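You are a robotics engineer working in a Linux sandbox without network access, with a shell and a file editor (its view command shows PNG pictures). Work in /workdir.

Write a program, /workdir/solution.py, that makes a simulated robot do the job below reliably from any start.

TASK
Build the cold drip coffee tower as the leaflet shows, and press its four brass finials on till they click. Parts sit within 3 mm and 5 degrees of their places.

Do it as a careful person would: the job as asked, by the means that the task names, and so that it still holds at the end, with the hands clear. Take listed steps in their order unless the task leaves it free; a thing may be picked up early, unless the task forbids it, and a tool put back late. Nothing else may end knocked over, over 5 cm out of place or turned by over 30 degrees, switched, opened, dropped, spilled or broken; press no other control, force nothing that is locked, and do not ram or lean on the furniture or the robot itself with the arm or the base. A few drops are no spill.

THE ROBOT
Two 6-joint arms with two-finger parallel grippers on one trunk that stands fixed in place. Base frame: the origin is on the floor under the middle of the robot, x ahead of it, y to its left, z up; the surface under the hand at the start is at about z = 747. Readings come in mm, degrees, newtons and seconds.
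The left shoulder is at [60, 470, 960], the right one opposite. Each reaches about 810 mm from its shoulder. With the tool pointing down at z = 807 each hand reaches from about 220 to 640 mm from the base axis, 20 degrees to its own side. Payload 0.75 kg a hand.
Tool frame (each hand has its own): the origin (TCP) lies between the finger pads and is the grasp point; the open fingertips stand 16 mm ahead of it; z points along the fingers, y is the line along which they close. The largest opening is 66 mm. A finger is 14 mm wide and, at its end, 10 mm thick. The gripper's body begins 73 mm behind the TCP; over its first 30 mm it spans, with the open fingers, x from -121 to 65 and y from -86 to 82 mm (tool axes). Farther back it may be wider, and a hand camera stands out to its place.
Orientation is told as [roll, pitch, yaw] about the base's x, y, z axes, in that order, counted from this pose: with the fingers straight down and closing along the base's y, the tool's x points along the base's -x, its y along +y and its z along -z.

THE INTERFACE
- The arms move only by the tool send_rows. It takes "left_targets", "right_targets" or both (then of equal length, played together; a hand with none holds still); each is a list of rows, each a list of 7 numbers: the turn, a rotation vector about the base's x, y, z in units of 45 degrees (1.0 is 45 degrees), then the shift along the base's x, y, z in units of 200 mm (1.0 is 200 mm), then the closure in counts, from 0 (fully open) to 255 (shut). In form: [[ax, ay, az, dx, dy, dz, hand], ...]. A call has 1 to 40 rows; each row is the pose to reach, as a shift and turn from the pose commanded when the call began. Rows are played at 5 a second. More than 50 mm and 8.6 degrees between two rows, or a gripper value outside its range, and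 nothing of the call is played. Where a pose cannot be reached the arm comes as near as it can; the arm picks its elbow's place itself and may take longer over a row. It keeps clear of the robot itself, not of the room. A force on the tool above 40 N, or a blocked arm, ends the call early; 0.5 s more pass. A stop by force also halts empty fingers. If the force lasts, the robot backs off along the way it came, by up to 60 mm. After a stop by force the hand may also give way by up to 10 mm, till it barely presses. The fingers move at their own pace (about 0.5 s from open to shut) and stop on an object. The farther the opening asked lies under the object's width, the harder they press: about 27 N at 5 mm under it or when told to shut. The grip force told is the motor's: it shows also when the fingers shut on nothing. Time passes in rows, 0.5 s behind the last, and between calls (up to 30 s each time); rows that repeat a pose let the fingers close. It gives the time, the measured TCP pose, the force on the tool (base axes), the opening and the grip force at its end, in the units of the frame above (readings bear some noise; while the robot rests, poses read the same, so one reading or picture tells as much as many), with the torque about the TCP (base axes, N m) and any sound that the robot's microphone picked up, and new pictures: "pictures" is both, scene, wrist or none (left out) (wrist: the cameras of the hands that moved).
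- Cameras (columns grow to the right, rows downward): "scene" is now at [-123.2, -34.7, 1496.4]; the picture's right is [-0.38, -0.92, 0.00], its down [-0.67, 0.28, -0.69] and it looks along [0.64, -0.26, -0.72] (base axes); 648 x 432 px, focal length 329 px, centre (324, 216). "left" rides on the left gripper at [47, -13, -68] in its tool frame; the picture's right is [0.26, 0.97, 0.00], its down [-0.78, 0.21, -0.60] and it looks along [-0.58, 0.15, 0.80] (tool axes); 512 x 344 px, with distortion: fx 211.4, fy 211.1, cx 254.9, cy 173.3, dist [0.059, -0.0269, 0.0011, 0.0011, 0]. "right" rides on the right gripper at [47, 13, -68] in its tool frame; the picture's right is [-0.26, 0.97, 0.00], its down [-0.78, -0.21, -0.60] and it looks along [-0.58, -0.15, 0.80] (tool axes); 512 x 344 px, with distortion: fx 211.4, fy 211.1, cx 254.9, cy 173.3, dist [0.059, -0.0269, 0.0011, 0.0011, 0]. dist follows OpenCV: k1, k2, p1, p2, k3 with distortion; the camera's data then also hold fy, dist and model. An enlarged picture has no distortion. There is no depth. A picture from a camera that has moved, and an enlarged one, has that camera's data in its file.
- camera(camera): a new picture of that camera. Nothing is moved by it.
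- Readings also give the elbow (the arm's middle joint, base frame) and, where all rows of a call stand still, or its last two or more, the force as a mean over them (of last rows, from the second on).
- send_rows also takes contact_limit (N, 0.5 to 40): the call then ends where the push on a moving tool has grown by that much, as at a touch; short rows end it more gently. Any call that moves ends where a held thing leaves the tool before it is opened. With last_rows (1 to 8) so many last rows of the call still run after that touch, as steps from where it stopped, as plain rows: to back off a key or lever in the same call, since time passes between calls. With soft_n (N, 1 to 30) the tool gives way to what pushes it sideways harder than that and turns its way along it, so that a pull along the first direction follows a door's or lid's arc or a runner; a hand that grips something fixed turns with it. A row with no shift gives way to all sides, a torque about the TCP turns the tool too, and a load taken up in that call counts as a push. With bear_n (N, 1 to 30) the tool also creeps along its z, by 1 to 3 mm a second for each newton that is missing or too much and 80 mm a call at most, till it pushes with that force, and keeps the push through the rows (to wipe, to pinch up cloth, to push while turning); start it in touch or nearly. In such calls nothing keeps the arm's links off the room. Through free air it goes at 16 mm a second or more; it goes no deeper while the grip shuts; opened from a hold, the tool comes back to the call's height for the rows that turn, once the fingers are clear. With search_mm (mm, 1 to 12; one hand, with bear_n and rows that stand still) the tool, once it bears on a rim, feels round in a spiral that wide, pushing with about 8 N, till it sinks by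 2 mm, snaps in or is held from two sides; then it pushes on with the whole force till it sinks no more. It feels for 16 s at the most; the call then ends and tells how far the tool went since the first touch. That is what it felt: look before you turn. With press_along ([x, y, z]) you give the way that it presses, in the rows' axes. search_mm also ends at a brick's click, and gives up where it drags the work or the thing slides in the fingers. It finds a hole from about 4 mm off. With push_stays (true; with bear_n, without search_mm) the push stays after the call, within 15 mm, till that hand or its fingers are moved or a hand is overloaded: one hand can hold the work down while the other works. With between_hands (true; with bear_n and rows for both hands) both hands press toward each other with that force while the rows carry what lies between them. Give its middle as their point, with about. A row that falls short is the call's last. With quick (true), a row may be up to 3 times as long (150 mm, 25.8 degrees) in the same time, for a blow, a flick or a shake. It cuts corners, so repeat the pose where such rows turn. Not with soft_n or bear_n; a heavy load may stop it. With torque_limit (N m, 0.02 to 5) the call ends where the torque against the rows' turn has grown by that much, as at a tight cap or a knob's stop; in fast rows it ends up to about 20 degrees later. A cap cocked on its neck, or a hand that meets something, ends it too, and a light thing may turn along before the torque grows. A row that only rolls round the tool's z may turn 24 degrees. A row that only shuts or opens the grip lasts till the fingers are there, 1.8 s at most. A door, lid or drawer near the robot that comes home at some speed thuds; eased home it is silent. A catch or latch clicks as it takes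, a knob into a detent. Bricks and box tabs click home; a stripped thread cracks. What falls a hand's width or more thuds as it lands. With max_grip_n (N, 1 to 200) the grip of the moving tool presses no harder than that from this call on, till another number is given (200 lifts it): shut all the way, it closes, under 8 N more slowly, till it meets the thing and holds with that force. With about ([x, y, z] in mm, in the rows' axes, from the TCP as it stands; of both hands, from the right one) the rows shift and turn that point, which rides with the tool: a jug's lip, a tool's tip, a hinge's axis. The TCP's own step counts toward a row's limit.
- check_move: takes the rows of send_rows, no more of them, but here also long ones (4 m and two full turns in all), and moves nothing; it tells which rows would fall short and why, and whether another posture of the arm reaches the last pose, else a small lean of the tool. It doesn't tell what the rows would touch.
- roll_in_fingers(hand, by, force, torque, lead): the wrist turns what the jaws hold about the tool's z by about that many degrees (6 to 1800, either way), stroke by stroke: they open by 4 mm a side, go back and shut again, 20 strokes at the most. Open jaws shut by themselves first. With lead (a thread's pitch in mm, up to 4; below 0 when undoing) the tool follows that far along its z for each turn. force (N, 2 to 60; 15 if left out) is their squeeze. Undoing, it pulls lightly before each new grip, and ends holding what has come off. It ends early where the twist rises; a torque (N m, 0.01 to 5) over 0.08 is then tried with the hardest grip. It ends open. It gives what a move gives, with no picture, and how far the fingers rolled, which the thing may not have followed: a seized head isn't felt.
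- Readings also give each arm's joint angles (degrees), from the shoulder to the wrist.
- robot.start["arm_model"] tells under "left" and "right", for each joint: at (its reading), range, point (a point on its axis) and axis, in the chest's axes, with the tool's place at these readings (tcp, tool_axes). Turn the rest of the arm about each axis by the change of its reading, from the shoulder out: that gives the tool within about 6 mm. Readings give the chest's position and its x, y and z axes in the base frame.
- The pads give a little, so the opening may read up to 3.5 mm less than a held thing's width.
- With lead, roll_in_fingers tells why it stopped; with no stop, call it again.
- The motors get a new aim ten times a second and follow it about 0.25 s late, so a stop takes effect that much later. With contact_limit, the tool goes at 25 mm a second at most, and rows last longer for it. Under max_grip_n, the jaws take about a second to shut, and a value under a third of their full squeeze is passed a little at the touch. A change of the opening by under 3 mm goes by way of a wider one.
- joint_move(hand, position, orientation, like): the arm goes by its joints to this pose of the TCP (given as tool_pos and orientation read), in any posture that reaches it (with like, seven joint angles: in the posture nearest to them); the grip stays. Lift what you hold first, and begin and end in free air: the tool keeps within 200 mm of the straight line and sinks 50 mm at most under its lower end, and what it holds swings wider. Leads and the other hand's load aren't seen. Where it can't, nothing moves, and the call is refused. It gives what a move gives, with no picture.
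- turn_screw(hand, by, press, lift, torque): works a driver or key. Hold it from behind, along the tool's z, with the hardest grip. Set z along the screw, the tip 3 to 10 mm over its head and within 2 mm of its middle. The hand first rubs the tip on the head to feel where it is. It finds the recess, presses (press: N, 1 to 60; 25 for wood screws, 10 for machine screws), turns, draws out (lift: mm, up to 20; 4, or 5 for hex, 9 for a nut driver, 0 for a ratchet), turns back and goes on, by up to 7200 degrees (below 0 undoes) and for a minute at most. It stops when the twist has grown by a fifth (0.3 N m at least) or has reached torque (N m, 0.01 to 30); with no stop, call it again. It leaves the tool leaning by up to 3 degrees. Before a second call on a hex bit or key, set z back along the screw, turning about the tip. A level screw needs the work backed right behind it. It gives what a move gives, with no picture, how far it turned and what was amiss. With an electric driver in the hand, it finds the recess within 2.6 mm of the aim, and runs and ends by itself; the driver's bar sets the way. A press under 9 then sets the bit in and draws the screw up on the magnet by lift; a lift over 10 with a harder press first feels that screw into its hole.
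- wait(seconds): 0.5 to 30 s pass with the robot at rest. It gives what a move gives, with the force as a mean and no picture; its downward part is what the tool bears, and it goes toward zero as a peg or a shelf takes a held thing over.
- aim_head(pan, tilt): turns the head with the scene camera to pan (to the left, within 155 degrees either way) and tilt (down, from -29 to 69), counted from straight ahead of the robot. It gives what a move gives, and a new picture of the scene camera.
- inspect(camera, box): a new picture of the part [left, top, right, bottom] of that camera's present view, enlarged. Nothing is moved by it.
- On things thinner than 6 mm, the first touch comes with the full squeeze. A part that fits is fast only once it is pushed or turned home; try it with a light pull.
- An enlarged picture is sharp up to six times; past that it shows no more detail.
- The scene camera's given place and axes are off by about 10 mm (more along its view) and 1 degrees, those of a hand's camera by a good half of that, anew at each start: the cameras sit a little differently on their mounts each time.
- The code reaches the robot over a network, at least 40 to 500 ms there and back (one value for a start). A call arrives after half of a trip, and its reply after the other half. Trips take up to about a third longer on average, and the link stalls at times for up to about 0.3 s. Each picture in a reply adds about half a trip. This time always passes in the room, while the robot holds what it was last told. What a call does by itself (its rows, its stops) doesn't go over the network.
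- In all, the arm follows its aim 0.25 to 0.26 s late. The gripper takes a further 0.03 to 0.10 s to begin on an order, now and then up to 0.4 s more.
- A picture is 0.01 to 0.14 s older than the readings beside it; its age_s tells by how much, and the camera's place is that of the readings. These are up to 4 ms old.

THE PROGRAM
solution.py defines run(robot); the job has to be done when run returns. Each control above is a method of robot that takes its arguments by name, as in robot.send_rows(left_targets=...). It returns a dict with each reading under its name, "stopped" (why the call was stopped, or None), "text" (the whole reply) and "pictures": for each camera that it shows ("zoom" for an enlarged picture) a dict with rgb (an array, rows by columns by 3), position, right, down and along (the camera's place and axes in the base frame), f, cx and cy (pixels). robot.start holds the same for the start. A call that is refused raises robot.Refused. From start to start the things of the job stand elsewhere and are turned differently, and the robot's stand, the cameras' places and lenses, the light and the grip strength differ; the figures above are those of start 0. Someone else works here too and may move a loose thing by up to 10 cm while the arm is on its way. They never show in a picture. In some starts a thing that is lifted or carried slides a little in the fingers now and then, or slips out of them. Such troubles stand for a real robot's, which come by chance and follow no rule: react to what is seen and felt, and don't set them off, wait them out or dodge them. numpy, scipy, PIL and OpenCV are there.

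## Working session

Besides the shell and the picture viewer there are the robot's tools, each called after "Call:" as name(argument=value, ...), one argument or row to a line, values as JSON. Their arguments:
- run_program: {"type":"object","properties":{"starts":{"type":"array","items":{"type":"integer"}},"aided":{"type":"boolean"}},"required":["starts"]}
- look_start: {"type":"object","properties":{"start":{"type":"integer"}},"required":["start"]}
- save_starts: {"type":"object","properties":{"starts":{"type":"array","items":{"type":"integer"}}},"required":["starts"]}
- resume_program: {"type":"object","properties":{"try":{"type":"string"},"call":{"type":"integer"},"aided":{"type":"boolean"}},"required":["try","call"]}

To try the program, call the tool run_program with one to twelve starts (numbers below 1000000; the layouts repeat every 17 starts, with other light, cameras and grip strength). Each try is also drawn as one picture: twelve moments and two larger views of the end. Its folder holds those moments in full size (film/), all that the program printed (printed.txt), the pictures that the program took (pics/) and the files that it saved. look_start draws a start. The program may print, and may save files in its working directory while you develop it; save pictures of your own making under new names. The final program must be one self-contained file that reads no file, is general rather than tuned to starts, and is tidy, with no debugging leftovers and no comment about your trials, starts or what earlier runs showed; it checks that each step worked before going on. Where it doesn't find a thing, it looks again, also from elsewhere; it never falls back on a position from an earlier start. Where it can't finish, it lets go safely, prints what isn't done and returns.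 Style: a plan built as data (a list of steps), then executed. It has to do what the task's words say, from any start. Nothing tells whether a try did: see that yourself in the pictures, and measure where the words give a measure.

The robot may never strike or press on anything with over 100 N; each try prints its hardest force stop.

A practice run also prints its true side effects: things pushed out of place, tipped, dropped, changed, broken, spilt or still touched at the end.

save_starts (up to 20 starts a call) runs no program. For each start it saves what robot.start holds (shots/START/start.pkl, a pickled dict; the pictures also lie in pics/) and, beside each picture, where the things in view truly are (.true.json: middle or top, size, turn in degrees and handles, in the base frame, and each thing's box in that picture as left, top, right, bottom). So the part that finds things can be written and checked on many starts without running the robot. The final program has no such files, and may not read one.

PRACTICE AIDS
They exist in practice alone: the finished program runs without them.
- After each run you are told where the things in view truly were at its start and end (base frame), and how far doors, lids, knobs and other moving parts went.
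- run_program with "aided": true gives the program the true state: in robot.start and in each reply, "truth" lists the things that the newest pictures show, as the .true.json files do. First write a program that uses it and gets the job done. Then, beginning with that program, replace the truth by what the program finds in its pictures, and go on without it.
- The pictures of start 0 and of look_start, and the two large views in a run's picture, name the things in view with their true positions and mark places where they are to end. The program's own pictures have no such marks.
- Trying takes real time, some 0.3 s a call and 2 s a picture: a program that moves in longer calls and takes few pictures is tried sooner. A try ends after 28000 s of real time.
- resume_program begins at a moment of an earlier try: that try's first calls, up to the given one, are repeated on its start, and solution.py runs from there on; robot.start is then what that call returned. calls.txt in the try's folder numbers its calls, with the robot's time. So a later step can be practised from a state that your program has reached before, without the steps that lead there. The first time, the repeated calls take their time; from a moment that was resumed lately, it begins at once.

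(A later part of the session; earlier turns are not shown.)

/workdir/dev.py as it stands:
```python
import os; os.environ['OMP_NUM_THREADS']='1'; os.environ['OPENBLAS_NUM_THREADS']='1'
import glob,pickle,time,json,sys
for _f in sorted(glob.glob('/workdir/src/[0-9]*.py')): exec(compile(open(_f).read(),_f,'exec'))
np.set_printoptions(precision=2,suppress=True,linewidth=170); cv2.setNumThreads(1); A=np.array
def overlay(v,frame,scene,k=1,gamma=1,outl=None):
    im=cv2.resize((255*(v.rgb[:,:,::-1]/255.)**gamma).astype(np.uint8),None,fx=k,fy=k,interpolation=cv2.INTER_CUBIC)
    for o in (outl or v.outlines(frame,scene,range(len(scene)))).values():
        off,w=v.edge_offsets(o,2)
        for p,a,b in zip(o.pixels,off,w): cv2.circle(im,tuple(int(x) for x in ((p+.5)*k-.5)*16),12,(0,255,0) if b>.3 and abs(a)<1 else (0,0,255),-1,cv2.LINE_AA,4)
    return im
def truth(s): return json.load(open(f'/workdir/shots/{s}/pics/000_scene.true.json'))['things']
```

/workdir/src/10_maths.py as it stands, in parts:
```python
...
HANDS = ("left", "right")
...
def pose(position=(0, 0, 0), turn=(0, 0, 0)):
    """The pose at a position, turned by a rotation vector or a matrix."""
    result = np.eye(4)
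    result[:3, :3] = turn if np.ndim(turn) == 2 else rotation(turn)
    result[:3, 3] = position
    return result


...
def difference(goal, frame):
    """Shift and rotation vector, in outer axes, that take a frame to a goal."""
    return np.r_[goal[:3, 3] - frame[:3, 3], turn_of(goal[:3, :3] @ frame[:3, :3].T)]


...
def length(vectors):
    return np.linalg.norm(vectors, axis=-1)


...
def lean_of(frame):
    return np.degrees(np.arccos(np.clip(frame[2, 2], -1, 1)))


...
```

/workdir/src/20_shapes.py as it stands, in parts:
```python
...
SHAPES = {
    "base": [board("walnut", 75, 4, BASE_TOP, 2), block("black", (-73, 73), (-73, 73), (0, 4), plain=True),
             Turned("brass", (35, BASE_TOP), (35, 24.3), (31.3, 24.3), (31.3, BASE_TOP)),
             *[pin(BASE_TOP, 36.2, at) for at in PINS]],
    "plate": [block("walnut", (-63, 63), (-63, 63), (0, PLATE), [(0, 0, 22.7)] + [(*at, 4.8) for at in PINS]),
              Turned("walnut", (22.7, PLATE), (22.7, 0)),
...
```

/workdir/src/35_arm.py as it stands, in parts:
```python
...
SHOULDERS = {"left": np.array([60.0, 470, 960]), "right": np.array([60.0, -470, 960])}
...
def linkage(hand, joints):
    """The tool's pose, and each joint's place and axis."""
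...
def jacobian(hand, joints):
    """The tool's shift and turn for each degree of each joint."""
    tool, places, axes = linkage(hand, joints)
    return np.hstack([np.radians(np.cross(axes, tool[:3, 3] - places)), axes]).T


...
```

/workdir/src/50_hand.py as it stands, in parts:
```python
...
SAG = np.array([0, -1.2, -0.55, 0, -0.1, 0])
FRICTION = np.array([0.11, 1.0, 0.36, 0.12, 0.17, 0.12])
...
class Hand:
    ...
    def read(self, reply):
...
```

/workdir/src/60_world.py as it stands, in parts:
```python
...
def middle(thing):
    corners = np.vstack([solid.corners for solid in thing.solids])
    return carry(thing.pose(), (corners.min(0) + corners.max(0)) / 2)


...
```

View /workdir/pics/a.png

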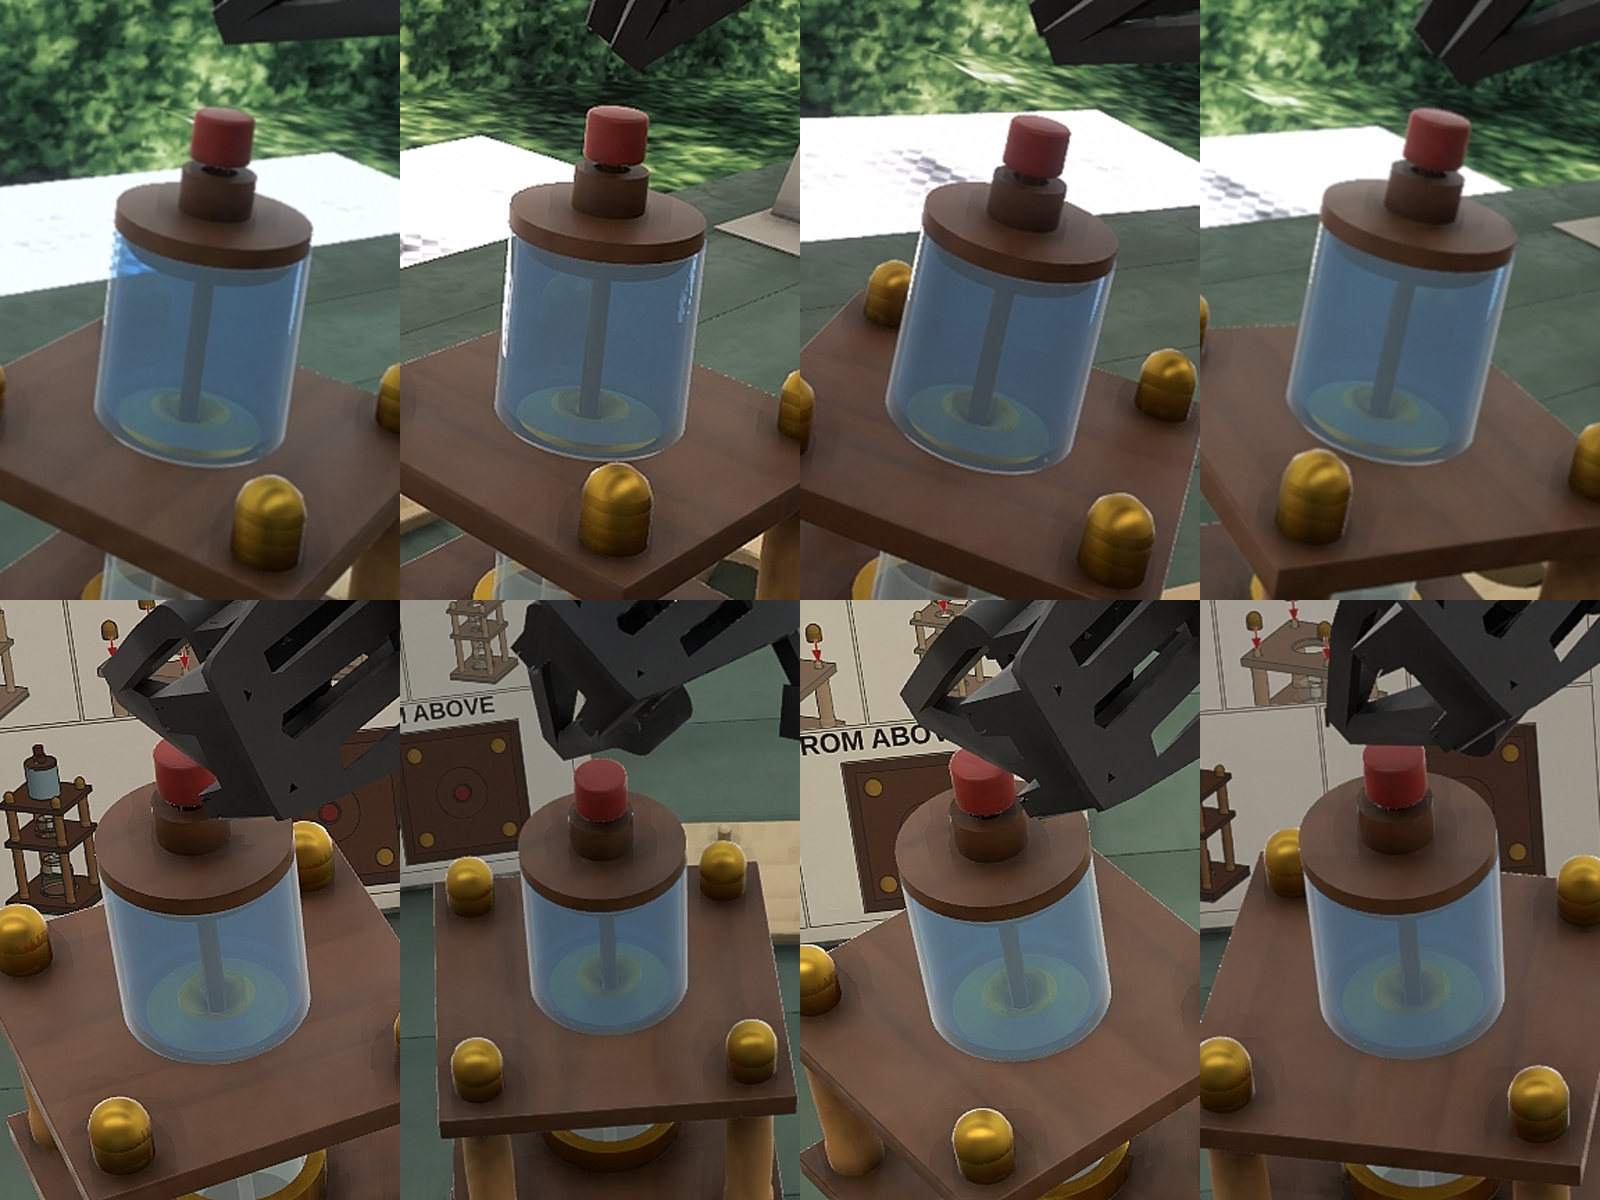

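```bash
cd /workdir; python3 - <<'EOF'
import cv2,glob,numpy as np
im=cv2.imread('runs/022_start103/pics/783_zoom.png'); a=cv2.resize(im[100:340,150:280],None,fx=4,fy=4,interpolation=cv2.INTER_CUBIC)
cv2.imwrite('pics/a.png',a)
EOF
ls runs/002_start0/pics runs/003_start0/pics | head -60 | tr '\n' ' '; for s in 102 103 105 106 107 109; do awk '/place needle/{p=1} /FREE needle/{print; exit} p' runs/022_start$s/log.txt | grep -E "==|^#|>>" | cut -c1-100 | tail -9; done
```

```text
runs/002_start0/pics: 000_left.json 000_left.png 000_right.json 000_right.png 000_scene.json 000_scene.png 001_left.json 001_left.png 001_right.json 001_right.png 001_scene.json 001_scene.png 002_zoom.json 002_zoom.png 003_zoom.json 003_zoom.png 004_zoom.json 004_zoom.png 005_zoom.json 005_zoom.png 006_zoom.json 006_zoom.png 007_zoom.json 007_zoom.png 008_zoom.json 008_zoom.png 009_zoom.json 009_zoom.png 010_zoom.json 010_zoom.png 011_zoom.json 011_zoom.png 012_zoom.json 012_zoom.png 013_zoom.json 013_zoom.png  runs/003_start0/pics: 000_left.json 000_left.png 000_right.json 000_right.png 000_scene.json 000_scene.png 063_right.json 063_right.png 064_zoom.json 064_zoom.png 065_scene.json 065_scene.png #776 t1320 send r x4 p[ 416.8 -112.9 1153.4] F[13.3 12.7 10.6] g16.7 29.6  
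#777 t1324 send r x16 p[ 416.5 -113.5 1059.7] F[10.4  9.3  7.1] g16.7 29.0  
#778 t1327 send r x8 p[ 418.3 -111.1 1059.1] F[ 6.3  5.8 19.4] g16.7 29.7  
#779 t1328 send r x6 p[ 417.9 -111.2 1059.1] F[ 6.5  5.8 18.8] g16.7 29.1  
  == held needle q0.48 part-seat [2.1 2.1 3.3] lean 1.1 corr [ 0.5 -2.7 -1.9 -1.8 -0.2  0.1]
#783 t1334 send r x6 p[ 417.8 -111.2 1059.8] F[ 7.4  6.1 10.4] g16.7 28.7  
#784 t1335 send r x3 p[ 416.9 -111.8 1059.5] F[1.3 1.4 1.6] g32.8 0.0  
#785 t1337 send r x7 p[ 416.8 -112.1 1089.7] F[-9.4 -8.8 -7.2] g32.8 0.0  
  == FREE needle q0.77 part-seat [-1.6  1.4  3.2] lean 1.4 corr [-2.2 -0.2  3.2 -0.1  1.5  0.1]
#720 t1138 send r x4 p[ 474.5   57.  1149.8] F[14.3 17.9  8.8] g16.7 26.5  
#721 t1142 send r x21 p[ 474.8   58.6 1054.7] F[ 4.8  5.6 12.1] g16.7 26.2  
#722 t1144 send r x6 p[ 475.6   58.7 1054.5] F[ 2.9  3.6 11.1] g16.7 26.4  
#723 t1146 send r x6 p[ 475.4   58.5 1054.4] F[ 4.7  6.2 14.2] g16.7 26.7  
  == held needle q0.73 part-seat [4.1 5.  3.2] lean 3.0 corr [-2.6  5.  -0.   2.   0.6 -0.4]
#727 t1150 send r x7 p[ 475.    58.  1054.4] F[-2.3 -3.4  1.3] g16.7 26.3  
#728 t1152 send r x3 p[ 475.1   58.3 1054.7] F[3.8 4.4 3.9] g32.4 0.0  
#729 t1155 send r x11 p[ 474.6   57.8 1093.4] F[-0.1  1.2 -6. ] g32.4 0.0  
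  == FREE needle q0.59 part-seat [ 0.3 -1.3  3.2] lean 0.5 corr [ 1.7 -0.5  3.1 -0.3 -0.3  0.1]
#803 t1385 send r x4 p[ 430.9  -33.4 1152.6] F[5.9 4.7 3.2] g16.3 30.2  
#804 t1388 send r x16 p[ 429.3  -33.6 1059.7] F[3.8 5.5 0.9] g16.3 29.4  
#805 t1391 send r x8 p[ 431.4  -31.8 1059.4] F[ 0.9  2.6 12.3] g16.3 29.5  
#806 t1393 send r x6 p[ 431.7  -32.1 1059.4] F[-1.7 -0.4  9.4] g16.3 29.8  
  == held needle q0.53 part-seat [-1.4 -0.   3.9] lean 1.2 corr [-3.3 -2.1 -0.4 -1.2  1.  -0. ]
#810 t1398 send r x6 p[ 431.3  -32.4 1060.1] F[1.3 2.7 3.6] g16.3 29.2  
#811 t1399 send r x3 p[ 431.1  -32.3 1059.8] F[-0.8  0.6 -0.2] g33.2 0.1  
#812 t1401 send r x7 p[ 430.4  -33.3 1088.9] F[-7.9 -8.1 -4.2] g33.2 0.1  
  == FREE needle q0.76 part-seat [-2.   0.2  2.9] lean 1.2 corr [-1.8 -0.4  2.9 -0.   0.9  0.3]
#760 t1242 send r x4 p[ 483.9   58.3 1149.8] F[ 8.6 11.6  2. ] g16.1 32.1  
#761 t1247 send r x20 p[ 484.5   58.6 1055.2] F[ 2.8  5.4 10.2] g16.1 32.4  
#762 t1249 send r x6 p[ 485.    59.3 1054.9] F[ 4.9  7.7 12.3] g16.1 31.6  
#763 t1250 send r x6 p[ 484.1   58.5 1055.2] F[ 0.2 -2.1  7. ] g16.1 31.4  
  == held needle q0.63 part-seat [3.7 2.8 3.7] lean 2.3 corr [-1.8  4.2  0.3  1.6  0.4 -0.1]
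#767 t1254 send r x6 p[ 483.2   57.7 1055. ] F[ 0.2 -1.9 -0.7] g16.1 31.8  
#768 t1256 send r x3 p[ 483.2   57.8 1054.8] F[1.9 3.1 0.6] g33.0 0.1  
#769 t1259 send r x11 p[ 482.2   57.8 1091.1] F[ 0.1  0.5 -5. ] g33.0 0.0  
  == FREE needle q0.53 part-seat [0.1 0.7 3.7] lean 0.6 corr [-0.6  0.6  3.6 -0.1  0.5 -0. ]
#742 t1161 send r x4 p[ 431.5   57.8 1150.6] F[ 9.9 14.6  5.7] g16.4 21.4  
#743 t1166 send r x20 p[ 431.7   59.2 1055. ] F[ 2.7  4.6 10.7] g16.4 21.3  
#744 t1167 send r x6 p[ 432.1   59.6 1055. ] F[ 3.1  6.8 13.1] g16.4 20.7  
#745 t1169 send r x6 p[ 431.9   59.4 1054.9] F[ 4.3  6.3 14.1] g16.4 21.0  
  == held needle q0.55 part-seat [1.4 2.6 3.5] lean 1.2 corr [ 0.5  0.8  0.2  0.1 -1.   0. ]
#749 t1173 send r x6 p[ 431.7   59.6 1054.9] F[-3.7 -5.  -0.4] g16.4 20.9  
#750 t1175 send r x3 p[ 431.7   59.6 1055. ] F[-0.5 -1.2  0.1] g32.3 0.0  
#751 t1178 send r x11 p[ 431.1   59.4 1092. ] F[-0.7 -0.2 -5.5] g32.3 0.0  
  == FREE needle q0.88 part-seat [-0.   0.1  3. ] lean 0.8 corr [-0.1 -0.4  3.  -0.2  0.4 -0. ]
#800 t1390 send r x4 p[ 434.   -10.8 1151.2] F[-10.  -11.6  -8.1] g16.6 20.2  
#801 t1394 send r x18 p[ 434.7  -11.8 1057.5] F[ 4.7  6.2 12.5] g16.6 20.2  
#802 t1396 send r x6 p[ 434.7  -12.2 1057.4] F[-0.4  0.7 10.7] g16.6 19.9  
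#803 t1398 send r x7 p[ 434.3  -12.1 1057.5] F[-6.  -7.6  2.6] g16.6 20.2  
  == held needle q0.48 part-seat [-0.2 -0.5  3.9] lean 0.9 corr [ 3.3 -1.6  0.2 -0.6 -2.3 -0. ]
#807 t1402 send r x5 p[ 434.3  -11.6 1058. ] F[1.2 2.1 2. ] g16.6 19.9  
#808 t1404 send r x3 p[ 434.4  -11.9 1055.5] F[5.2 5.3 3.9] g32.5 0.1  
#809 t1406 send r x11 p[ 433.7  -12.4 1087.3] F[-5.6 -7.2 -5.7] g32.5 0.1  
  == FREE needle q0.63 part-seat [-0.8  1.3  3.1] lean 1.1 corr [-0.4 -1.5  3.  -0.6  0.8  0.4]
```

View /workdir/pics/a.png

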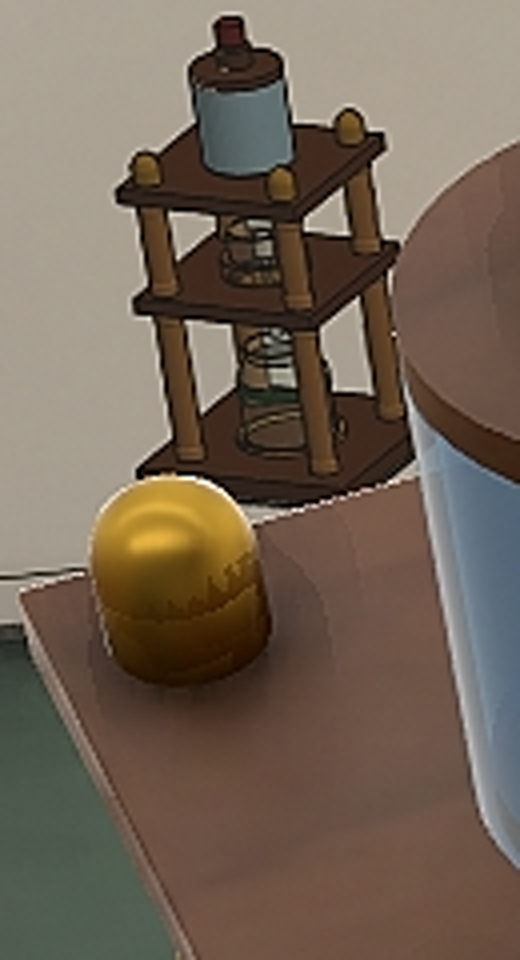

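```bash
cd /workdir; grep -A3 -E "place (jar|lid|needle)" runs/022_start105/log.txt | grep -E "left|>>" | cut -c1-60; python3 - <<'EOF'
import re,glob,cv2,numpy as np
L=open('/workdir/runs/022_start105/log.txt').read()
ims=[]
for k in ('jar','lid','needle'):
    seg=L[L.index('place '+k):]
    ns=re.findall(r'\[(\d+)\] left',seg)[1]
    im=cv2.imread(glob.glob(f'/workdir/runs/022_start105/ov/{int(ns):04d}_*')[0])[::-1,::-1]
    h,w=im.shape[:2]; ims.append(cv2.resize(im[:,w//2-h*3//10:w//2+h*3//10],(600,1000),interpolation=cv2.INTER_CUBIC))
cv2.imwrite('/workdir/pics/a.png',np.hstack(ims))
EOF
```

```text
>> place jar seat [431.5 -29.8 925.2] (cpu 202)
  [708] left f514: plate 0.60/0.2/0.0 plate 0.62/0.2/0.2 cha
>> place lid seat [ 432.1  -30.5 1011.2] (cpu 215)
  [755] left f771: plate 0.70/0.6/0.1 jar 0.52/0.2/0.3 finia
>> place needle seat [431.  -31.6 943.7] (cpu 226)
  [792] left f414: plate 0.65/0.0/0.0 plate 0.62/0.0/0.1 jar
```

View /workdir/pics/a.png

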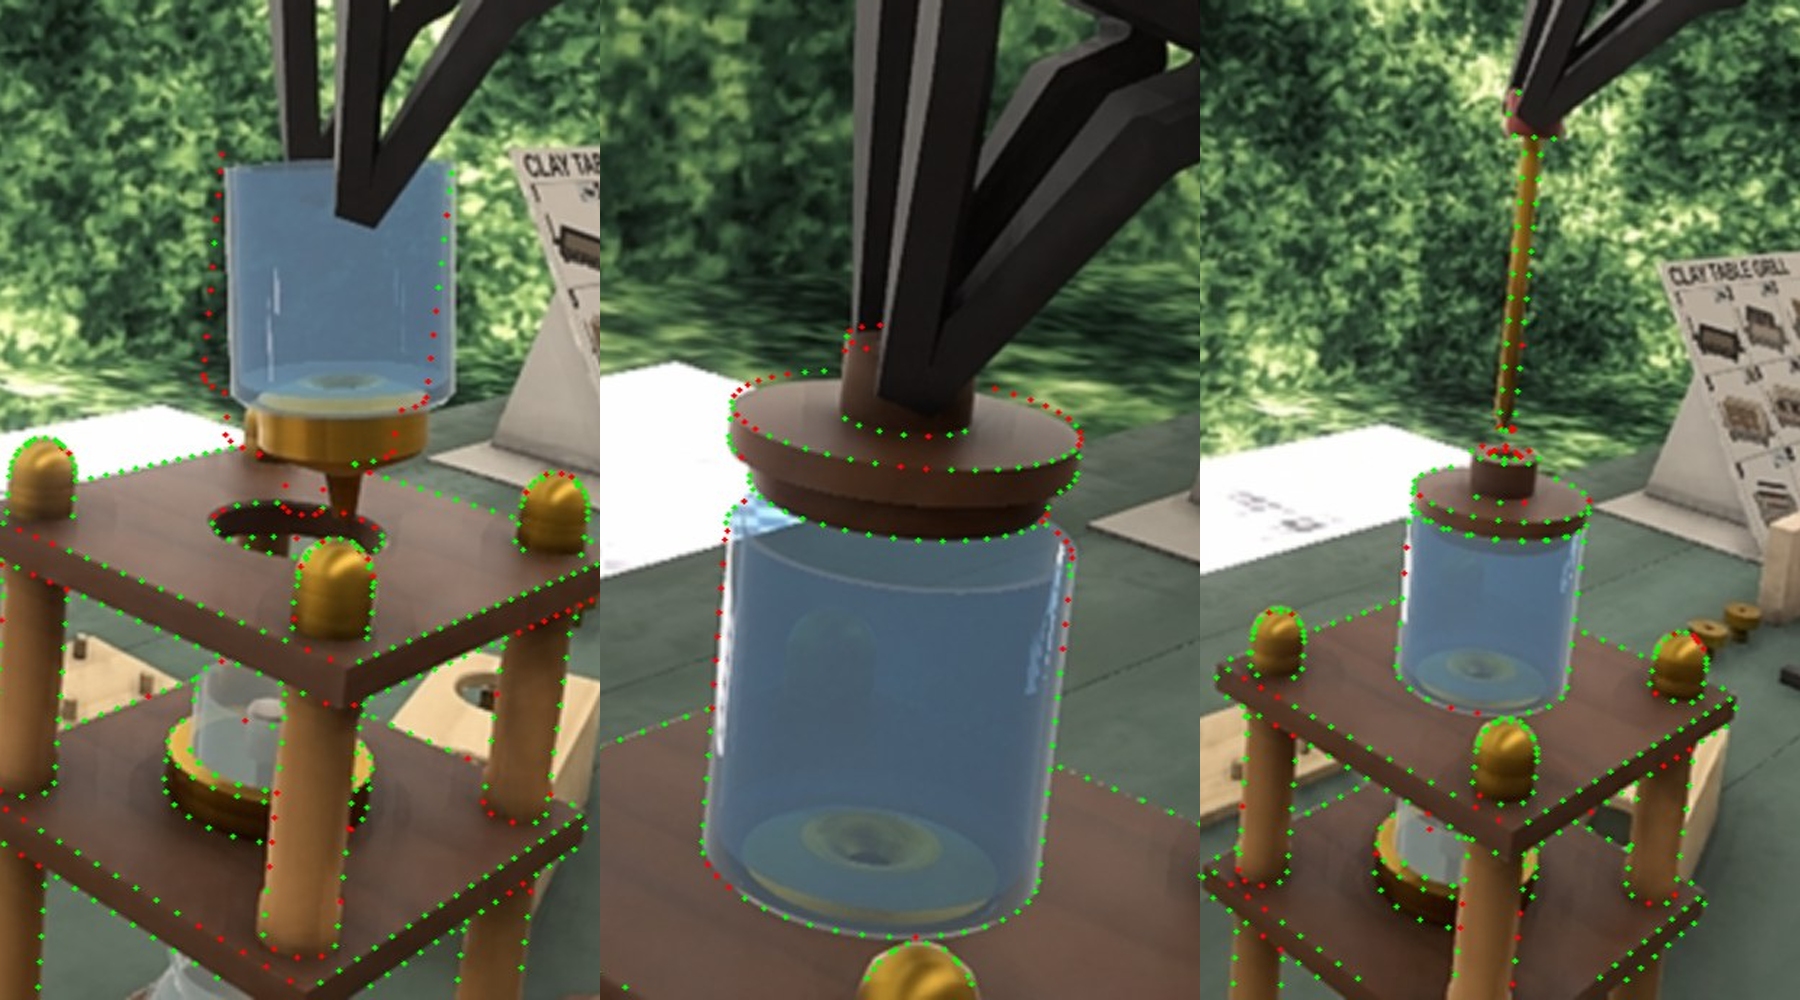

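```bash
cd /workdir; cat > /tmp/snap.py <<'EOF'
import sys; _argv=sys.argv[:]; sys.argv=sys.argv[:1]
exec(open('/workdir/dev.py').read())
def load(path):
    class U(pickle.Unpickler):
        def persistent_load(self, p): return None if p == 'robot' else globals()[p[6:]]
    w = U(open(path, 'rb')).load()
    for t in w.things: t.solids = SHAPES[t.kind]
    return w
def last(run): return load(sorted(glob.glob(f'/workdir/runs/{run}/state_*.pkl'))[-1])
EOF
cat > /tmp/c.py <<'EOF'
exec(open('/tmp/snap.py').read())
for r in _argv[1:]:
    w=last(r); b=w.built['base'][0].pose(); o=[]
    for k in ('carafe','lower plate','coffee chamber','filter','upper plate','water jar','lid','needle'):
        for t in w.built.get(k,[]): o.append(f"{k.split()[-1][:4]}{(middle(t)-b[:3,3])[:2].round(1)}")
    print(r[-3:],'lean %.2f'%lean_of(b),' '.join(o))
EOF
python3 /tmp/c.py 022_start10{2,3,5,6,7,9}; cat runs/022_start103/calls.txt | head -3; ls runs/022_start103/film
```

```text
102 lean 0.13 cara[0.6 1.1] plat[0.2 0.7] cham[-0.3  1. ] filt[0.2 1.3] plat[0.3 0.4] jar[1.5 0.3] lid[1.7 0.9] need[1.7 0.8]
103 lean 0.06 cara[ 0.8 -0.1] plat[ 0.9 -0.6] cham[0.7 0.8] filt[0.7 0.6] plat[1.8 0.8] jar[2.7 1.7] lid[3.6 1.7] need[4.5 1. ]
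105 lean 0.33 cara[1.3 0.8] plat[1.1 0. ] cham[2.3 0.9] filt[2.  1.5] plat[ 0.9 -0.7] jar[ 1.1 -1.4] lid[ 1.8 -1.5] need[ 1.7 -1.7]
106 lean 0.15 cara[1.7 0.2] plat[ 1.1 -0.4] cham[ 1.4 -0.3] filt[1.1 0.6] plat[ 1.2 -0.6] jar[2.3 0.1] lid[3.2 0.3] need[4.2 0.4]
107 lean 0.36 cara[0.9 0.8] plat[1.6 0.8] cham[2.2 0.5] filt[ 1.  -0.1] plat[2.7 0.8] jar[3.4 1.4] lid[4.5 1.3] need[5.6 0.8]
109 lean 0.21 cara[1.  0.5] plat[ 0.8 -0.1] cham[0.6 0.3] filt[0.3 0.3] plat[0.5 0. ] jar[ 0.7 -0.1] lid[1.5 0.2] need[1.6 0.1]
1 1.7 s send_rows
2 3.8 s joint_move
3 5.2 s send_rows
00_0s.png
01_58s.png
02_100s.png
03_146s.png
04_212s.png
05_296s.png
06_371s.png
07_515s.png
08_709s.png
09_879s.png
10_1030s.png
11_1166s.png
```

```bash
cd /workdir; cat > /tmp/c.py <<'EOF'
exec(open('/tmp/snap.py').read())
for r in _argv[1:]:
    w=last(r); b=w.built['base'][0].pose(); o=[]
    for k in ('carafe','lower plate','coffee chamber','filter','upper plate','water jar','lid','needle'):
        for t in w.built.get(k,[]): o.append(f"{k.split()[-1][:4]}{(middle(t)-b[:3,3]).round(1)}")
    print(r[-3:],'axis at 250:',(250*b[:2,2]).round(1),'z %.1f'%b[2,3],' '.join(o))
    print('    pillars lean@250', [ (250*t.pose()[:2,2]).round(0).tolist() for t in w.built['long pillars']], 'mean', np.mean([middle(t)-b[:3,3] for t in w.built['long pillars']],0), np.mean([middle(t)-b[:3,3] for t in w.built['short pillars']],0),np.mean([middle(t)-b[:3,3] for t in w.built['finials']],0))
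EOF
python3 /tmp/c.py 022_start10{2,3,5,6,7,9}
```

```text
102 axis at 250: [-0.6 -0. ] z 746.4 cara[ 0.6  1.1 54. ] plat[  0.2   0.7 131.2] cham[ -0.3   1.  129.4] filt[  0.2   1.3 137.6] plat[  0.3   0.4 207.2] jar[  1.5   0.3 226.2] lid[  1.7   0.9 278.8] need[  1.7   0.8 253.7]
    pillars lean@250 [[-1.0, 0.0], [-1.0, -1.0], [-1.0, 3.0], [1.0, -4.0]] mean [ 0.43 -0.61 85.88] [  0.56   0.03 178.46] [  0.09   0.06 222.9 ]
103 axis at 250: [0.3 0. ] z 746.6 cara[ 0.8 -0.1 54. ] plat[  0.9  -0.6 130.8] cham[  0.7   0.8 129.2] filt[  0.7   0.6 137.6] plat[  1.8   0.8 207.1] jar[  2.7   1.7 226.1] lid[  3.6   1.7 278.6] need[  4.5   1.  253.4]
    pillars lean@250 [[4.0, 2.0], [1.0, 0.0], [-1.0, 1.0], [2.0, 1.0]] mean [ 0.47 -0.41 85.76] [  1.35   0.31 178.24] [  1.43   0.54 222.44]
105 axis at 250: [ 1.4 -0.1] z 746.6 cara[ 1.3  0.8 54.2] plat[  1.1   0.  131. ] cham[  2.3   0.9 129.3] filt[  2.    1.5 137.8] plat[  0.9  -0.7 207. ] jar[  1.1  -1.4 225.9] lid[  1.8  -1.5 278.5] need[  1.7  -1.7 253.2]
    pillars lean@250 [[3.0, -2.0], [4.0, -0.0], [2.0, 1.0], [5.0, 2.0]] mean [ 0.99 -0.28 85.85] [  1.07  -0.16 178.34] [  1.62  -0.28 222.39]
106 axis at 250: [ 0.7 -0. ] z 746.3 cara[ 1.7  0.2 53.7] plat[  1.1  -0.4 130.7] cham[  1.4  -0.3 129.6] filt[  1.1   0.6 137.7] plat[  1.2  -0.6 206.9] jar[  2.3   0.1 226. ] lid[  3.2   0.3 278.4] need[  4.2   0.4 253.6]
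    pillars lean@250 [[5.0, -3.0], [3.0, -2.0], [1.0, 0.0], [2.0, -2.0]] mean [ 0.97 -0.51 85.68] [  1.09  -0.65 178.48] [  1.51  -0.42 222.73]
107 axis at 250: [ 1.6 -0.2] z 746.3 cara[ 0.9  0.8 53.9] plat[  1.6   0.8 130.7] cham[  2.2   0.5 129.6] filt[  1.   -0.1 137.8] plat[  2.7   0.8 206.8] jar[  3.4   1.4 226.3] lid[  4.5   1.3 278.7] need[  5.6   0.8 253.4]
    pillars lean@250 [[4.0, 0.0], [3.0, 1.0], [2.0, 4.0], [4.0, 3.0]] mean [ 0.71 -0.04 85.88] [  1.49   0.32 178.53] [  1.67   0.4  222.92]
109 axis at 250: [ 0.8 -0.4] z 746.4 cara[ 1.   0.5 54.1] plat[  0.8  -0.1 131. ] cham[  0.6   0.3 129.6] filt[  0.3   0.3 137.6] plat[  0.5   0.  207.4] jar[  0.7  -0.1 226.1] lid[  1.5   0.2 278.7] need[  1.6   0.1 253.4]
    pillars lean@250 [[-3.0, -6.0], [4.0, -2.0], [6.0, -2.0], [1.0, 0.0]] mean [ 1.02  0.21 85.92] [  0.69  -0.05 178.35] [  1.07   0.32 222.6 ]
```

```bash
cd /workdir; grep -h offsets runs/022_start10{2,3,5,6,7,9}/log.txt | cut -c1-170; cat > /tmp/m.py <<'EOF'
exec(open('/tmp/snap.py').read())
ms=[]
for r in _argv[1:]:
    D=pickle.load(open(f'/workdir/runs/{r}/moves.pkl','rb'))
    for d in D:
        if d['path'] is not None and d['free']:
            m=difference(linkage(d['hand'],d['path'][-1])[0],linkage(d['hand'],d['q'])[0]); ms.append((length(m[:3]),r[-3:],d['n'],m[:3].round(1)))
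    print(r, np.array([d['sag'] for d in D]).min(0), np.array([d['sag'] for d in D]).max(0))
ms.sort(key=lambda m:-m[0]); print(len(ms)); [print(m) for m in ms[:12]]; print(np.percentile([m[0] for m in ms],[50,90,99]))
EOF
python3 /tmp/m.py 022_start10{2,3,5,6,7,9}; awk '/slipped|left the tool/&&!p{p=1} p' runs/022_start109/log.txt | head -24 | cut -c1-180; grep -B7 -m1 "left the tool" runs/022_start109/log.txt | cut -c1-150
```

```text
left offsets [ 0.1 -0.6  0.4 -0.7 -1.2  2.2 -3.6  0.3 -1.7] sag [0.07, -1.0, -0.31, 0.02, -0.14, 0.06] [0.14, 0.83, 0.34, 0.07, 0.24, 0.11]
right offsets [ 0.7 -0.1 -0.3 -2.4  1.9 -4.1  2.6  0.8 -1. ] sag [0.05, -1.37, -0.21, 0.01, -0.01, -0.01] [0.16, 1.18, 0.45, 0.07, 0.21, 0.1]
left offsets [-0.8  0.  -0.1  3.2 -1.  -0.2 -7.3 -1.1  0.1] sag [0.11, -1.03, -0.32, -0.01, -0.22, 0.07] [0.18, 1.35, 0.46, 0.14, 0.23, 0.16]
right offsets [ 0.  -0.2  0.3  0.6 -2.9  3.5 -8.9 -0.7  0.2] sag [-0.02, -1.19, -0.24, -0.09, -0.25, 0.18] [0.11, 1.11, 0.54, 0.14, 0.27, 0.19]
left offsets [-0.9 -0.   0.4  1.8  0.5  5.8  6.6  0.8  1.1] sag [0.04, -0.68, -0.69, 0.08, 0.07, -0.09] [0.18, 1.12, 0.53, 0.11, 0.23, 0.19]
right offsets [-0.4 -0.2  0.7  0.4  0.7  4.4  4.5  1.3  1. ] sag [-0.05, -1.65, -0.14, 0.03, -0.1, -0.12] [0.17, 1.11, 0.38, 0.1, 0.21, 0.19]
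left offsets [ 0.3 -0.1  0.4 -2.2  0.   3.   2.3 -0.7  0.5] sag [0.16, -1.27, -0.36, -0.09, -0.16, 0.12] [0.18, 1.4, 0.45, 0.19, 0.27, 0.18]
right offsets [-1.6 -0.2  0.6  3.4  0.9  1.1 -0.1 -4.3  2.1] sag [0.17, -1.16, -0.39, -0.18, -0.07, 0.14] [0.07, 0.99, 0.58, 0.13, 0.27, 0.11]
left offsets [ 0.3  0.1  0.3  0.1  0.1 -2.5  5.1 -0.5  0.2] sag [0.01, -0.88, -0.37, 0.06, -0.08, -0.09] [0.15, 1.1, 0.41, 0.13, 0.26, 0.18]
right offsets [ 0.4  0.1  0.1 -0.4 -2.8  1.1 -0.8 -1.4  1.9] sag [0.06, -1.04, -0.13, 0.11, -0.47, 0.18] [0.09, 1.01, 0.45, 0.18, 0.27, 0.11]
left offsets [-0.1 -0.2  0.3 -1.  -0.2 -0.2  8.6  0.6 -0.7] sag [-0.11, -1.14, -0.76, -0.19, -0.08, -0.17] [0.12, 0.94, 0.37, 0.14, 0.24, 0.16]
right offsets [-0.3  0.1 -0.1 -0.4  1.4 -1.4  4.8  0.3  0.4] sag [0.34, -1.89, 0.22, -0.2, -0.36, 0.24] [0.16, 1.04, 0.5, 0.07, 0.19, 0.15]
022_start102 [-0.16 -2.01 -0.86 -0.54 -0.5  -0.45] [ 0.29 -0.31  0.13  0.33  0.34  0.53]
022_start103 [-0.09 -1.8  -1.03 -0.51 -0.62 -0.52] [ 0.19 -0.74  0.51  0.57  0.32  0.64]
022_start105 [-0.29 -2.2  -0.7  -0.86 -1.01 -0.77] [ 0.23 -1.04  0.91  0.6   0.25  0.9 ]
022_start106 [-0.14 -1.77 -1.38 -0.61 -0.58 -0.57] [ 0.17 -0.67  0.16  0.58  0.57  0.52]
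022_start107 [-0.35 -1.81 -0.64 -0.45 -1.09 -0.61] [ 0.13 -0.77  0.78  0.55  0.25  0.41]
022_start109 [-0.16 -2.19 -1.27 -0.92 -1.   -0.81] [ 0.37 -0.88  0.97  1.1   0.24  1.14]
1668
(np.float64(20.39885639463859), '107', 351, array([  1.9,   0.7, -20.3]))
(np.float64(18.560100520921733), '103', 393, array([ -3.1,   0.8, -18.3]))
(np.float64(14.744340961393627), '105', 158, array([ 1. ,  1.8, 14.6]))
(np.float64(14.21650582320605), '106', 289, array([ 2.5,  1. , 14. ]))
(np.float64(13.12959019168001), '106', 60, array([ 2.5,  0.5, 12.9]))
(np.float64(12.301285426910809), '105', 439, array([ 1.9, -0.2, 12.2]))
(np.float64(11.63264926218359), '106', 674, array([ 1.2, -0.5, 11.6]))
(np.float64(11.054556979243733), '107', 409, array([-0.1, -1.3, 11. ]))
(np.float64(10.899333062119167), '106', 573, array([-1.7, -0.7, 10.7]))
(np.float64(10.342848008011064), '105', 598, array([ 0.1, -0.2, 10.3]))
(np.float64(10.32160220712909), '107', 388, array([ -0.1,  -0.4, -10.3]))
(np.float64(10.218447874477048), '105', 754, array([  1. ,   1.5, -10.1]))
[1.32 3.56 9.31]
#548 t943 send l x13 p[376.  347.8 810.6] F[-0.9 -1.   4.6] g0.0 18.5 stopped in row 9 (left hand): the held thing left the tool; the commanded pose is now the measured one ['stopp
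!! Setback in pick the left arm was stopped: stopped in row 9 (left hand): the held thing left the tool; the commanded pose is now the measured one
!! Setback in bring the left arm was stopped: stopped in row 9 (left hand): the held thing left the tool; the commanded pose is now the measured one
#549 t946 wait  
>> find_again finial (cpu 190)
  search left 0.64[376. 347.] 0.09[392. 344.] 0.07[358. 350.] 0.05[386. 428.] 0.02[468. 238.]
  search left 0.56[379. 346.] 0.55[374. 347.] 0.12[383. 430.] 0.10[383. 423.] 0.06[370. 424.]
>> bring finials (cpu 211)
>> pick finial left tilt 41 h 3 jaw 33.4 cost 3.7 at [377.1 346.6 746.8] (cpu 213)
#551 t970 send l x3 p[375.8 348.6 809.4] F[0.6 1.4 0.3] g33.0 0.0  
#552 t972 send l x6 p[370.3 350.3 806.7] F[ 5.8 -1.9 -8.9] g33.0 0.0  
  [550] left f211: finia 0.70/0.9/0.0
  [553] left f211: finia 0.71/0.6/0.0
#554 t975 send l x8 p[373.8 348.1 786.1] F[-4.3  2.2  5.9] g33.0 0.0  
  [555] left f211: finia 0.75/0.1/0.0
#556 t977 send l x6 p[374.1 348.9 770.9] F[-3.  -0.5  6.8] g33.0 0.0  
  [557] left f211: finia 0.69/0.4/0.0
#558 t979 send l x4 p[373.3 348.6 766.9] F[-2.2  2.3  6.3] g33.0 0.0  
#559 t980 send l x4 p[374.1 348.5 767.4] F[-2.9  2.1  2.7] g33.0 0.2  
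#560 t983 send l x8 p[374.1 348.2 767.3] F[-0.6  1.2  4.6] g17.0 22.7  
#561 t986 send l x13 p[372.3 349.2 824.2] F[-1.5  0.7 -8.5] g17.0 22.8  
  [562] left f211: finia 0.54/1.6/1.3
>> place finial seat [470.4 -69.1 958.5] (cpu 213)
#563 t992 send l x24 p[ 462.9  -61.8 1014.3] F[-8.5 12.8 -3.8] g17.0 23.3  
  [541] left f211: finia 0.73/0.5/0.0
#542 t932 send l x6 p[380.5 346.6 773.5] F[-3.6  1.8  5.7] g33.0 0.0  
  [543] left f211: finia 0.68/0.1/0.0
#544 t935 send l x6 p[378.2 346.9 768.5] F[ 1.8 -1.7  3.7] g33.0 0.1  
#545 t936 send l x4 p[376.1 347.6 767.7] F[ 3.2 -1.3  5.1] g33.0 0.1  
#546 t938 send l x4 p[375.6 347.8 767.3] F[ 0.   0.6 -0.2] g33.0 0.1  
#547 t940 send l x8 p[376.6 347.6 768.2] F[ 1.  -1.2  3. ] g17.2 23.3  
#548 t943 send l x13 p[376.  347.8 810.6] F[-0.9 -1.   4.6] g0.0 18.5 stopped in row 9 (left hand): the held thing left the tool; the commanded pose i
```

```bash
cd /workdir; grep -B5 -A4 "^#351 " runs/022_start107/log.txt | cut -c1-130; grep -B5 -A4 "^#393 " runs/022_start103/log.txt | cut -c1-130; cat > /tmp/m2.py <<'EOF'
exec(open('/tmp/snap.py').read())
for r,n in (('107',351),('103',393),('105',158),('106',289),('106',60),('105',439)):
    D=pickle.load(open(f'/workdir/runs/022_start{r}/moves.pkl','rb'))
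    d=[d for d in D if d['n']==n][0]
    print(r,n,d['hand'],'q0',d['q0'],'\n goal',d['path'][-1],'\n q-goal',d['q']-d['path'][-1],'q-cmd',d['q']-d['cs'][-1],'ways',d['ways'],'sag',d['sag'],'\n last steps',np.diff(np.vstack([d['q0'],d['path']]),axis=0)[-5:,1:3].T.tolist().__repr__()[:0],np.diff(np.vstack([d['q0'],d['path']]),axis=0)[-6:,1:3].T)
EOF
python3 /tmp/m2.py
```

```text
#347 t547 send r x4 p[ 602.6 -208.4  818.5] F[-1.6 -0.2  0.3] g32.9 0.1  
#348 t549 send r x8 p[ 602.7 -208.2  818.6] F[0.7 0.8 0.3] g17.3 20.8  
#349 t552 send r x13 p[ 603.7 -208.4  883.2] F[-3.1 -0.6 -4.2] g17.3 20.8  
  [350] right f211: short 0.39/1.9/1.2
>> place short pillar seat [440.9 130.1 882.7] (cpu 124)
#351 t558 send r x25 p[ 437.3  125.3 1000.2] F[6.2 9.6 3.4] g17.3 20.7  
  [352] left f492: plate 0.53/0.0/0.0 caraf 0.75/0.1/0.0 chamb 0.68/0.1/0.1 long 0.62/0.1/0.1 long 0.66/0.0/0.1 long 0.73/0.2/0.0 
  [353] scene f1321: base 0.60/0.0/0.0 plate 0.58/0.1/0.0 caraf 0.88/0.1/0.0 chamb 0.57/0.0/0.0 filte 0.51/0.2/0.1 long 0.69/0.0/0
  [354] right f211: short 0.41/0.9/0.5
  == held short pillar q0.58 part-seat [ 0.5  2.  55.5] lean 2.6 corr [-0.8  0.3  0.1 -0.2  0.3 -0. ]
  [391] right f211: short 0.35/0.7/0.1 short 0.59/0.3/0.1
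  == FREE short pillar q0.59 part-seat [0.3 0.6 0.2] lean 0.3 corr [-0.4  0.6  0.2  0.3  0.1  0.3]
>> bring short pillars (cpu 143)
>> pick short pillar right tilt 35 h 36 jaw 33 cost 2.8 at [ 588.2 -204.3  756.9] (cpu 145)
#392 t616 send r x3 p[ 528.6   26.3 1011.4] F[ 1.6  2.7 -3.5] g32.4 0.1  
#393 t621 send r x21 p[ 591.2 -206.3  905.1] F[10.5  3.2  2.5] g32.4 0.0  
  [394] right f211: stand 0.44/0.6/0.0 rack 0.78/1.0/0.0 jar 0.42/0.1/0.0 short 0.79/1.0/0.2 short 0.65/0.3/0.2
#395 t625 send r x14 p[ 587.8 -203.6  860.4] F[ 1.2 -0.1  3.4] g32.4 0.1  
  [396] right f211: short 0.56/0.5/0.2
#397 t628 send r x10 p[ 587.9 -204.5  813.6] F[2.9 0.3 3.4] g32.4 0.1  
107 351 right q0 [ 11.69  54.08  48.67  48.06  79.05 -95.65] 
 goal [57.49 47.4  43.44 -1.3  44.4   1.16] 
 q-goal [ 0.04 -1.5  -0.57  0.3   0.98 -0.16] q-cmd [-0.09  1.81 -0.88  0.19  1.12 -0.26] ways [ 1. -1.  1. -1. -1.  1.] sag [ 0.01 -1.46 -0.01  0.29 -0.04 -0.1 ] 
 last steps  [[-0.01 -0.01 -0.9  -0.49 -0.27 -0.13]
 [ 0.07  0.07  6.53  3.59  1.96  0.98]]
103 393 right q0 [47.11 48.91 31.42 -4.48 62.48  3.6 ] 
 goal [ 15.72  47.55  55.89  35.56  71.34 -86.04] 
 q-goal [-0.06 -1.71 -0.31 -0.41  0.12  0.26] q-cmd [-0.03  1.46 -0.27 -0.36  0.39  0.37] ways [-1. -1.  1.  1. -1. -1.] sag [ 0.07 -1.4  -0.36 -0.17 -0.17  0.08] 
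 last steps  [[-0.08 -0.08 -0.08 -0.04 -0.02 -0.01]
 [ 5.67  5.67  5.67  3.12  1.7   0.85]]
105 158 right q0 [24.85 60.79 28.01  0.91 40.64 -5.95] 
 goal [24.84 60.83 32.42  1.49 35.88 -6.25] 
 q-goal [-0.01  0.83  0.57 -0.53 -0.27  0.28] q-cmd [ 0.07  1.66  0.35 -0.44  0.22  0.4 ] ways [-0.5  1.   1.   1.  -1.  -1. ] sag [-0.01 -1.52  0.01 -0.25 -0.27  0.02] 
 last steps  [[0.01 0.01 0.01 0.01 0.01]
 [0.88 0.88 0.88 0.88 0.88]]
106 289 right q0 [52.65 51.43 30.84 -1.77 62.12 -4.01] 
 goal [52.64 51.43 32.71 -1.69 59.75 -3.89] 
 q-goal [ 0.06  0.34  1.5   0.2  -0.45 -0.3 ] q-cmd [ 0.04  1.09  1.8  -0.16 -0.4   0.05] ways [ 0.5  0.5  1.  -0.5 -1.   0.5] sag [-0.03 -1.08 -0.74  0.46  0.22 -0.45] 
 last steps  [[0.   0.  ]
 [0.93 0.93]]
106 60 right q0 [ 11.93   8.14 141.5  -28.29 -17.61  17.63] 
 goal [ 49.93  51.66  62.88  25.59  21.87 -37.79] 
 q-goal [ 0.17  1.14 -0.1  -0.26 -0.09  0.74] q-cmd [ 0.12  0.68 -0.24 -0.44  0.56  0.6 ] ways [ 1.  1.  1.  1. -1. -1.] sag [-0.07 -0.8  -0.26  0.06 -0.39  0.22] 
 last steps  [[1.82 1.82 1.82 1.   0.55 0.27]
 [1.12 1.12 1.12 0.62 0.34 0.17]]
105 439 right q0 [27.48 58.58 36.85 -1.06 48.81 -2.4 ] 
 goal [44.7  21.77 83.41 -5.13 38.59  4.04] 
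 q-goal [ 0.07  0.82  0.72  0.29 -0.59 -0.01] q-cmd [ 0.    1.61 -0.17  0.55  0.17 -0.35] ways [ 1.  1.  1. -1. -1.  1.] sag [-0.04 -1.7   0.47 -0.12 -0.58  0.2 ] 
 last steps  [[-4.06 -4.06 -4.06  0.17  0.09  0.05]
 [ 7.09  7.09  7.09  0.39  0.21  0.11]]
```

```bash
cd /workdir; cat > /tmp/m3.py <<'EOF'
exec(open('/tmp/snap.py').read())
R=[]
for r in (102,103,104,105,106,107,109):
    D=pickle.load(open(f'/workdir/runs/022_start{r}/moves.pkl','rb'))
    for h in HANDS:
        seq=[]
        for d in D:
            if d['hand']==h and d['path'] is not None and d['free']:
                q=d['q']; reach=length((linkage(h,q)[1][4]-SHOULDERS[h])[:2]); load=A([1,0.1+reach/470,1,1,1,1])
                dist=length(linkage(h,d['q0'])[0][:3,3]-linkage(h,d['path'][-1])[0][:3,3])
                seq.append((d['cs'][-1]-q,load,d['ways'],dist,jacobian(h,q),d['held'] is not None))
        R.append(seq)
def ev(gs,gl,gf=0.15,decay=0.0,clip=0.6,S=SAG,F=FRICTION):
    E=[];EL=[];J_=[]
    for seq in R:
        sag,fr=S.copy(),F.copy()
        for off,load,ways,dist,J,held in seq:
            e=(off-(sag+fr*ways)*load)*(abs(ways)==1)
            (E if dist<12 else EL).append((J@e)[:3]); J_.append(e*(dist<12))
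            m=np.clip(e,-clip,clip)/load; g=gs if dist<12 else gl
            sag=sag+g*m; sag=sag+decay*(S-sag); fr=np.clip(fr+gf*m*ways,0.6*F,1.6*F)
    E,EL=A(E),A(EL); return 'short xy %.2f z %.2f | long xy %.2f z %.2f'%(length(E[:,:2]).mean(),abs(E[:,2]).mean(),length(EL[:,:2]).mean(),abs(EL[:,2]).mean()),abs(A(J_)).mean(0)*100
for a in ((.45,.45),(.45,.2),(.2,.2),(.1,.1,.05),(.05,.05,.03),(.3,.3,.05),(.45,.45,.05),(.6,.6,.05),(.45,.45,.05,.1),(.45,.45,.05,.3),(.7,.7,.05,.3),(0,0,0)): print(a,*ev(*a))
EOF
python3 /tmp/m3.py
```

```text
(0.45, 0.45) short xy 0.79 z 1.04 | long xy 1.08 z 1.83 [ 2.53  4.54  7.91  9.86 10.97  7.88]
(0.45, 0.2) short xy 0.82 z 1.06 | long xy 1.09 z 1.82 [ 2.55  4.55  8.01  9.98 11.19  7.96]
(0.2, 0.2) short xy 0.79 z 1.05 | long xy 1.02 z 1.71 [ 2.5   4.64  7.96  9.99 10.85  7.97]
(0.1, 0.1, 0.05) short xy 0.81 z 1.10 | long xy 0.97 z 1.60 [ 2.54  5.13  8.16 10.04 11.03  7.91]
(0.05, 0.05, 0.03) short xy 0.84 z 1.16 | long xy 0.98 z 1.59 [ 2.63  5.53  8.55 10.12 11.06  7.82]
(0.3, 0.3, 0.05) short xy 0.79 z 1.04 | long xy 1.01 z 1.67 [ 2.52  4.66  7.93  9.83 10.89  7.97]
(0.45, 0.45, 0.05) short xy 0.80 z 1.03 | long xy 1.05 z 1.74 [ 2.52  4.57  7.91  9.8  11.01  7.88]
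(0.6, 0.6, 0.05) short xy 0.81 z 1.05 | long xy 1.09 z 1.81 [ 2.56  4.6   7.97  9.85 11.24  7.86]
(0.45, 0.45, 0.05, 0.1) short xy 0.79 z 1.02 | long xy 1.03 z 1.63 [ 2.44  4.64  8.06  9.4  10.7   7.5 ]
(0.45, 0.45, 0.05, 0.3) short xy 0.87 z 1.15 | long xy 1.10 z 1.63 [ 2.48  5.51  9.5   9.35 10.82  7.28]
(0.7, 0.7, 0.05, 0.3) short xy 0.84 z 1.09 | long xy 1.09 z 1.66 [ 2.44  5.09  8.86  9.35 10.81  7.24]
(0, 0, 0) short xy 1.17 z 1.59 | long xy 1.38 z 1.79 [ 3.12  8.34 13.21 10.56 12.49  8.03]
```

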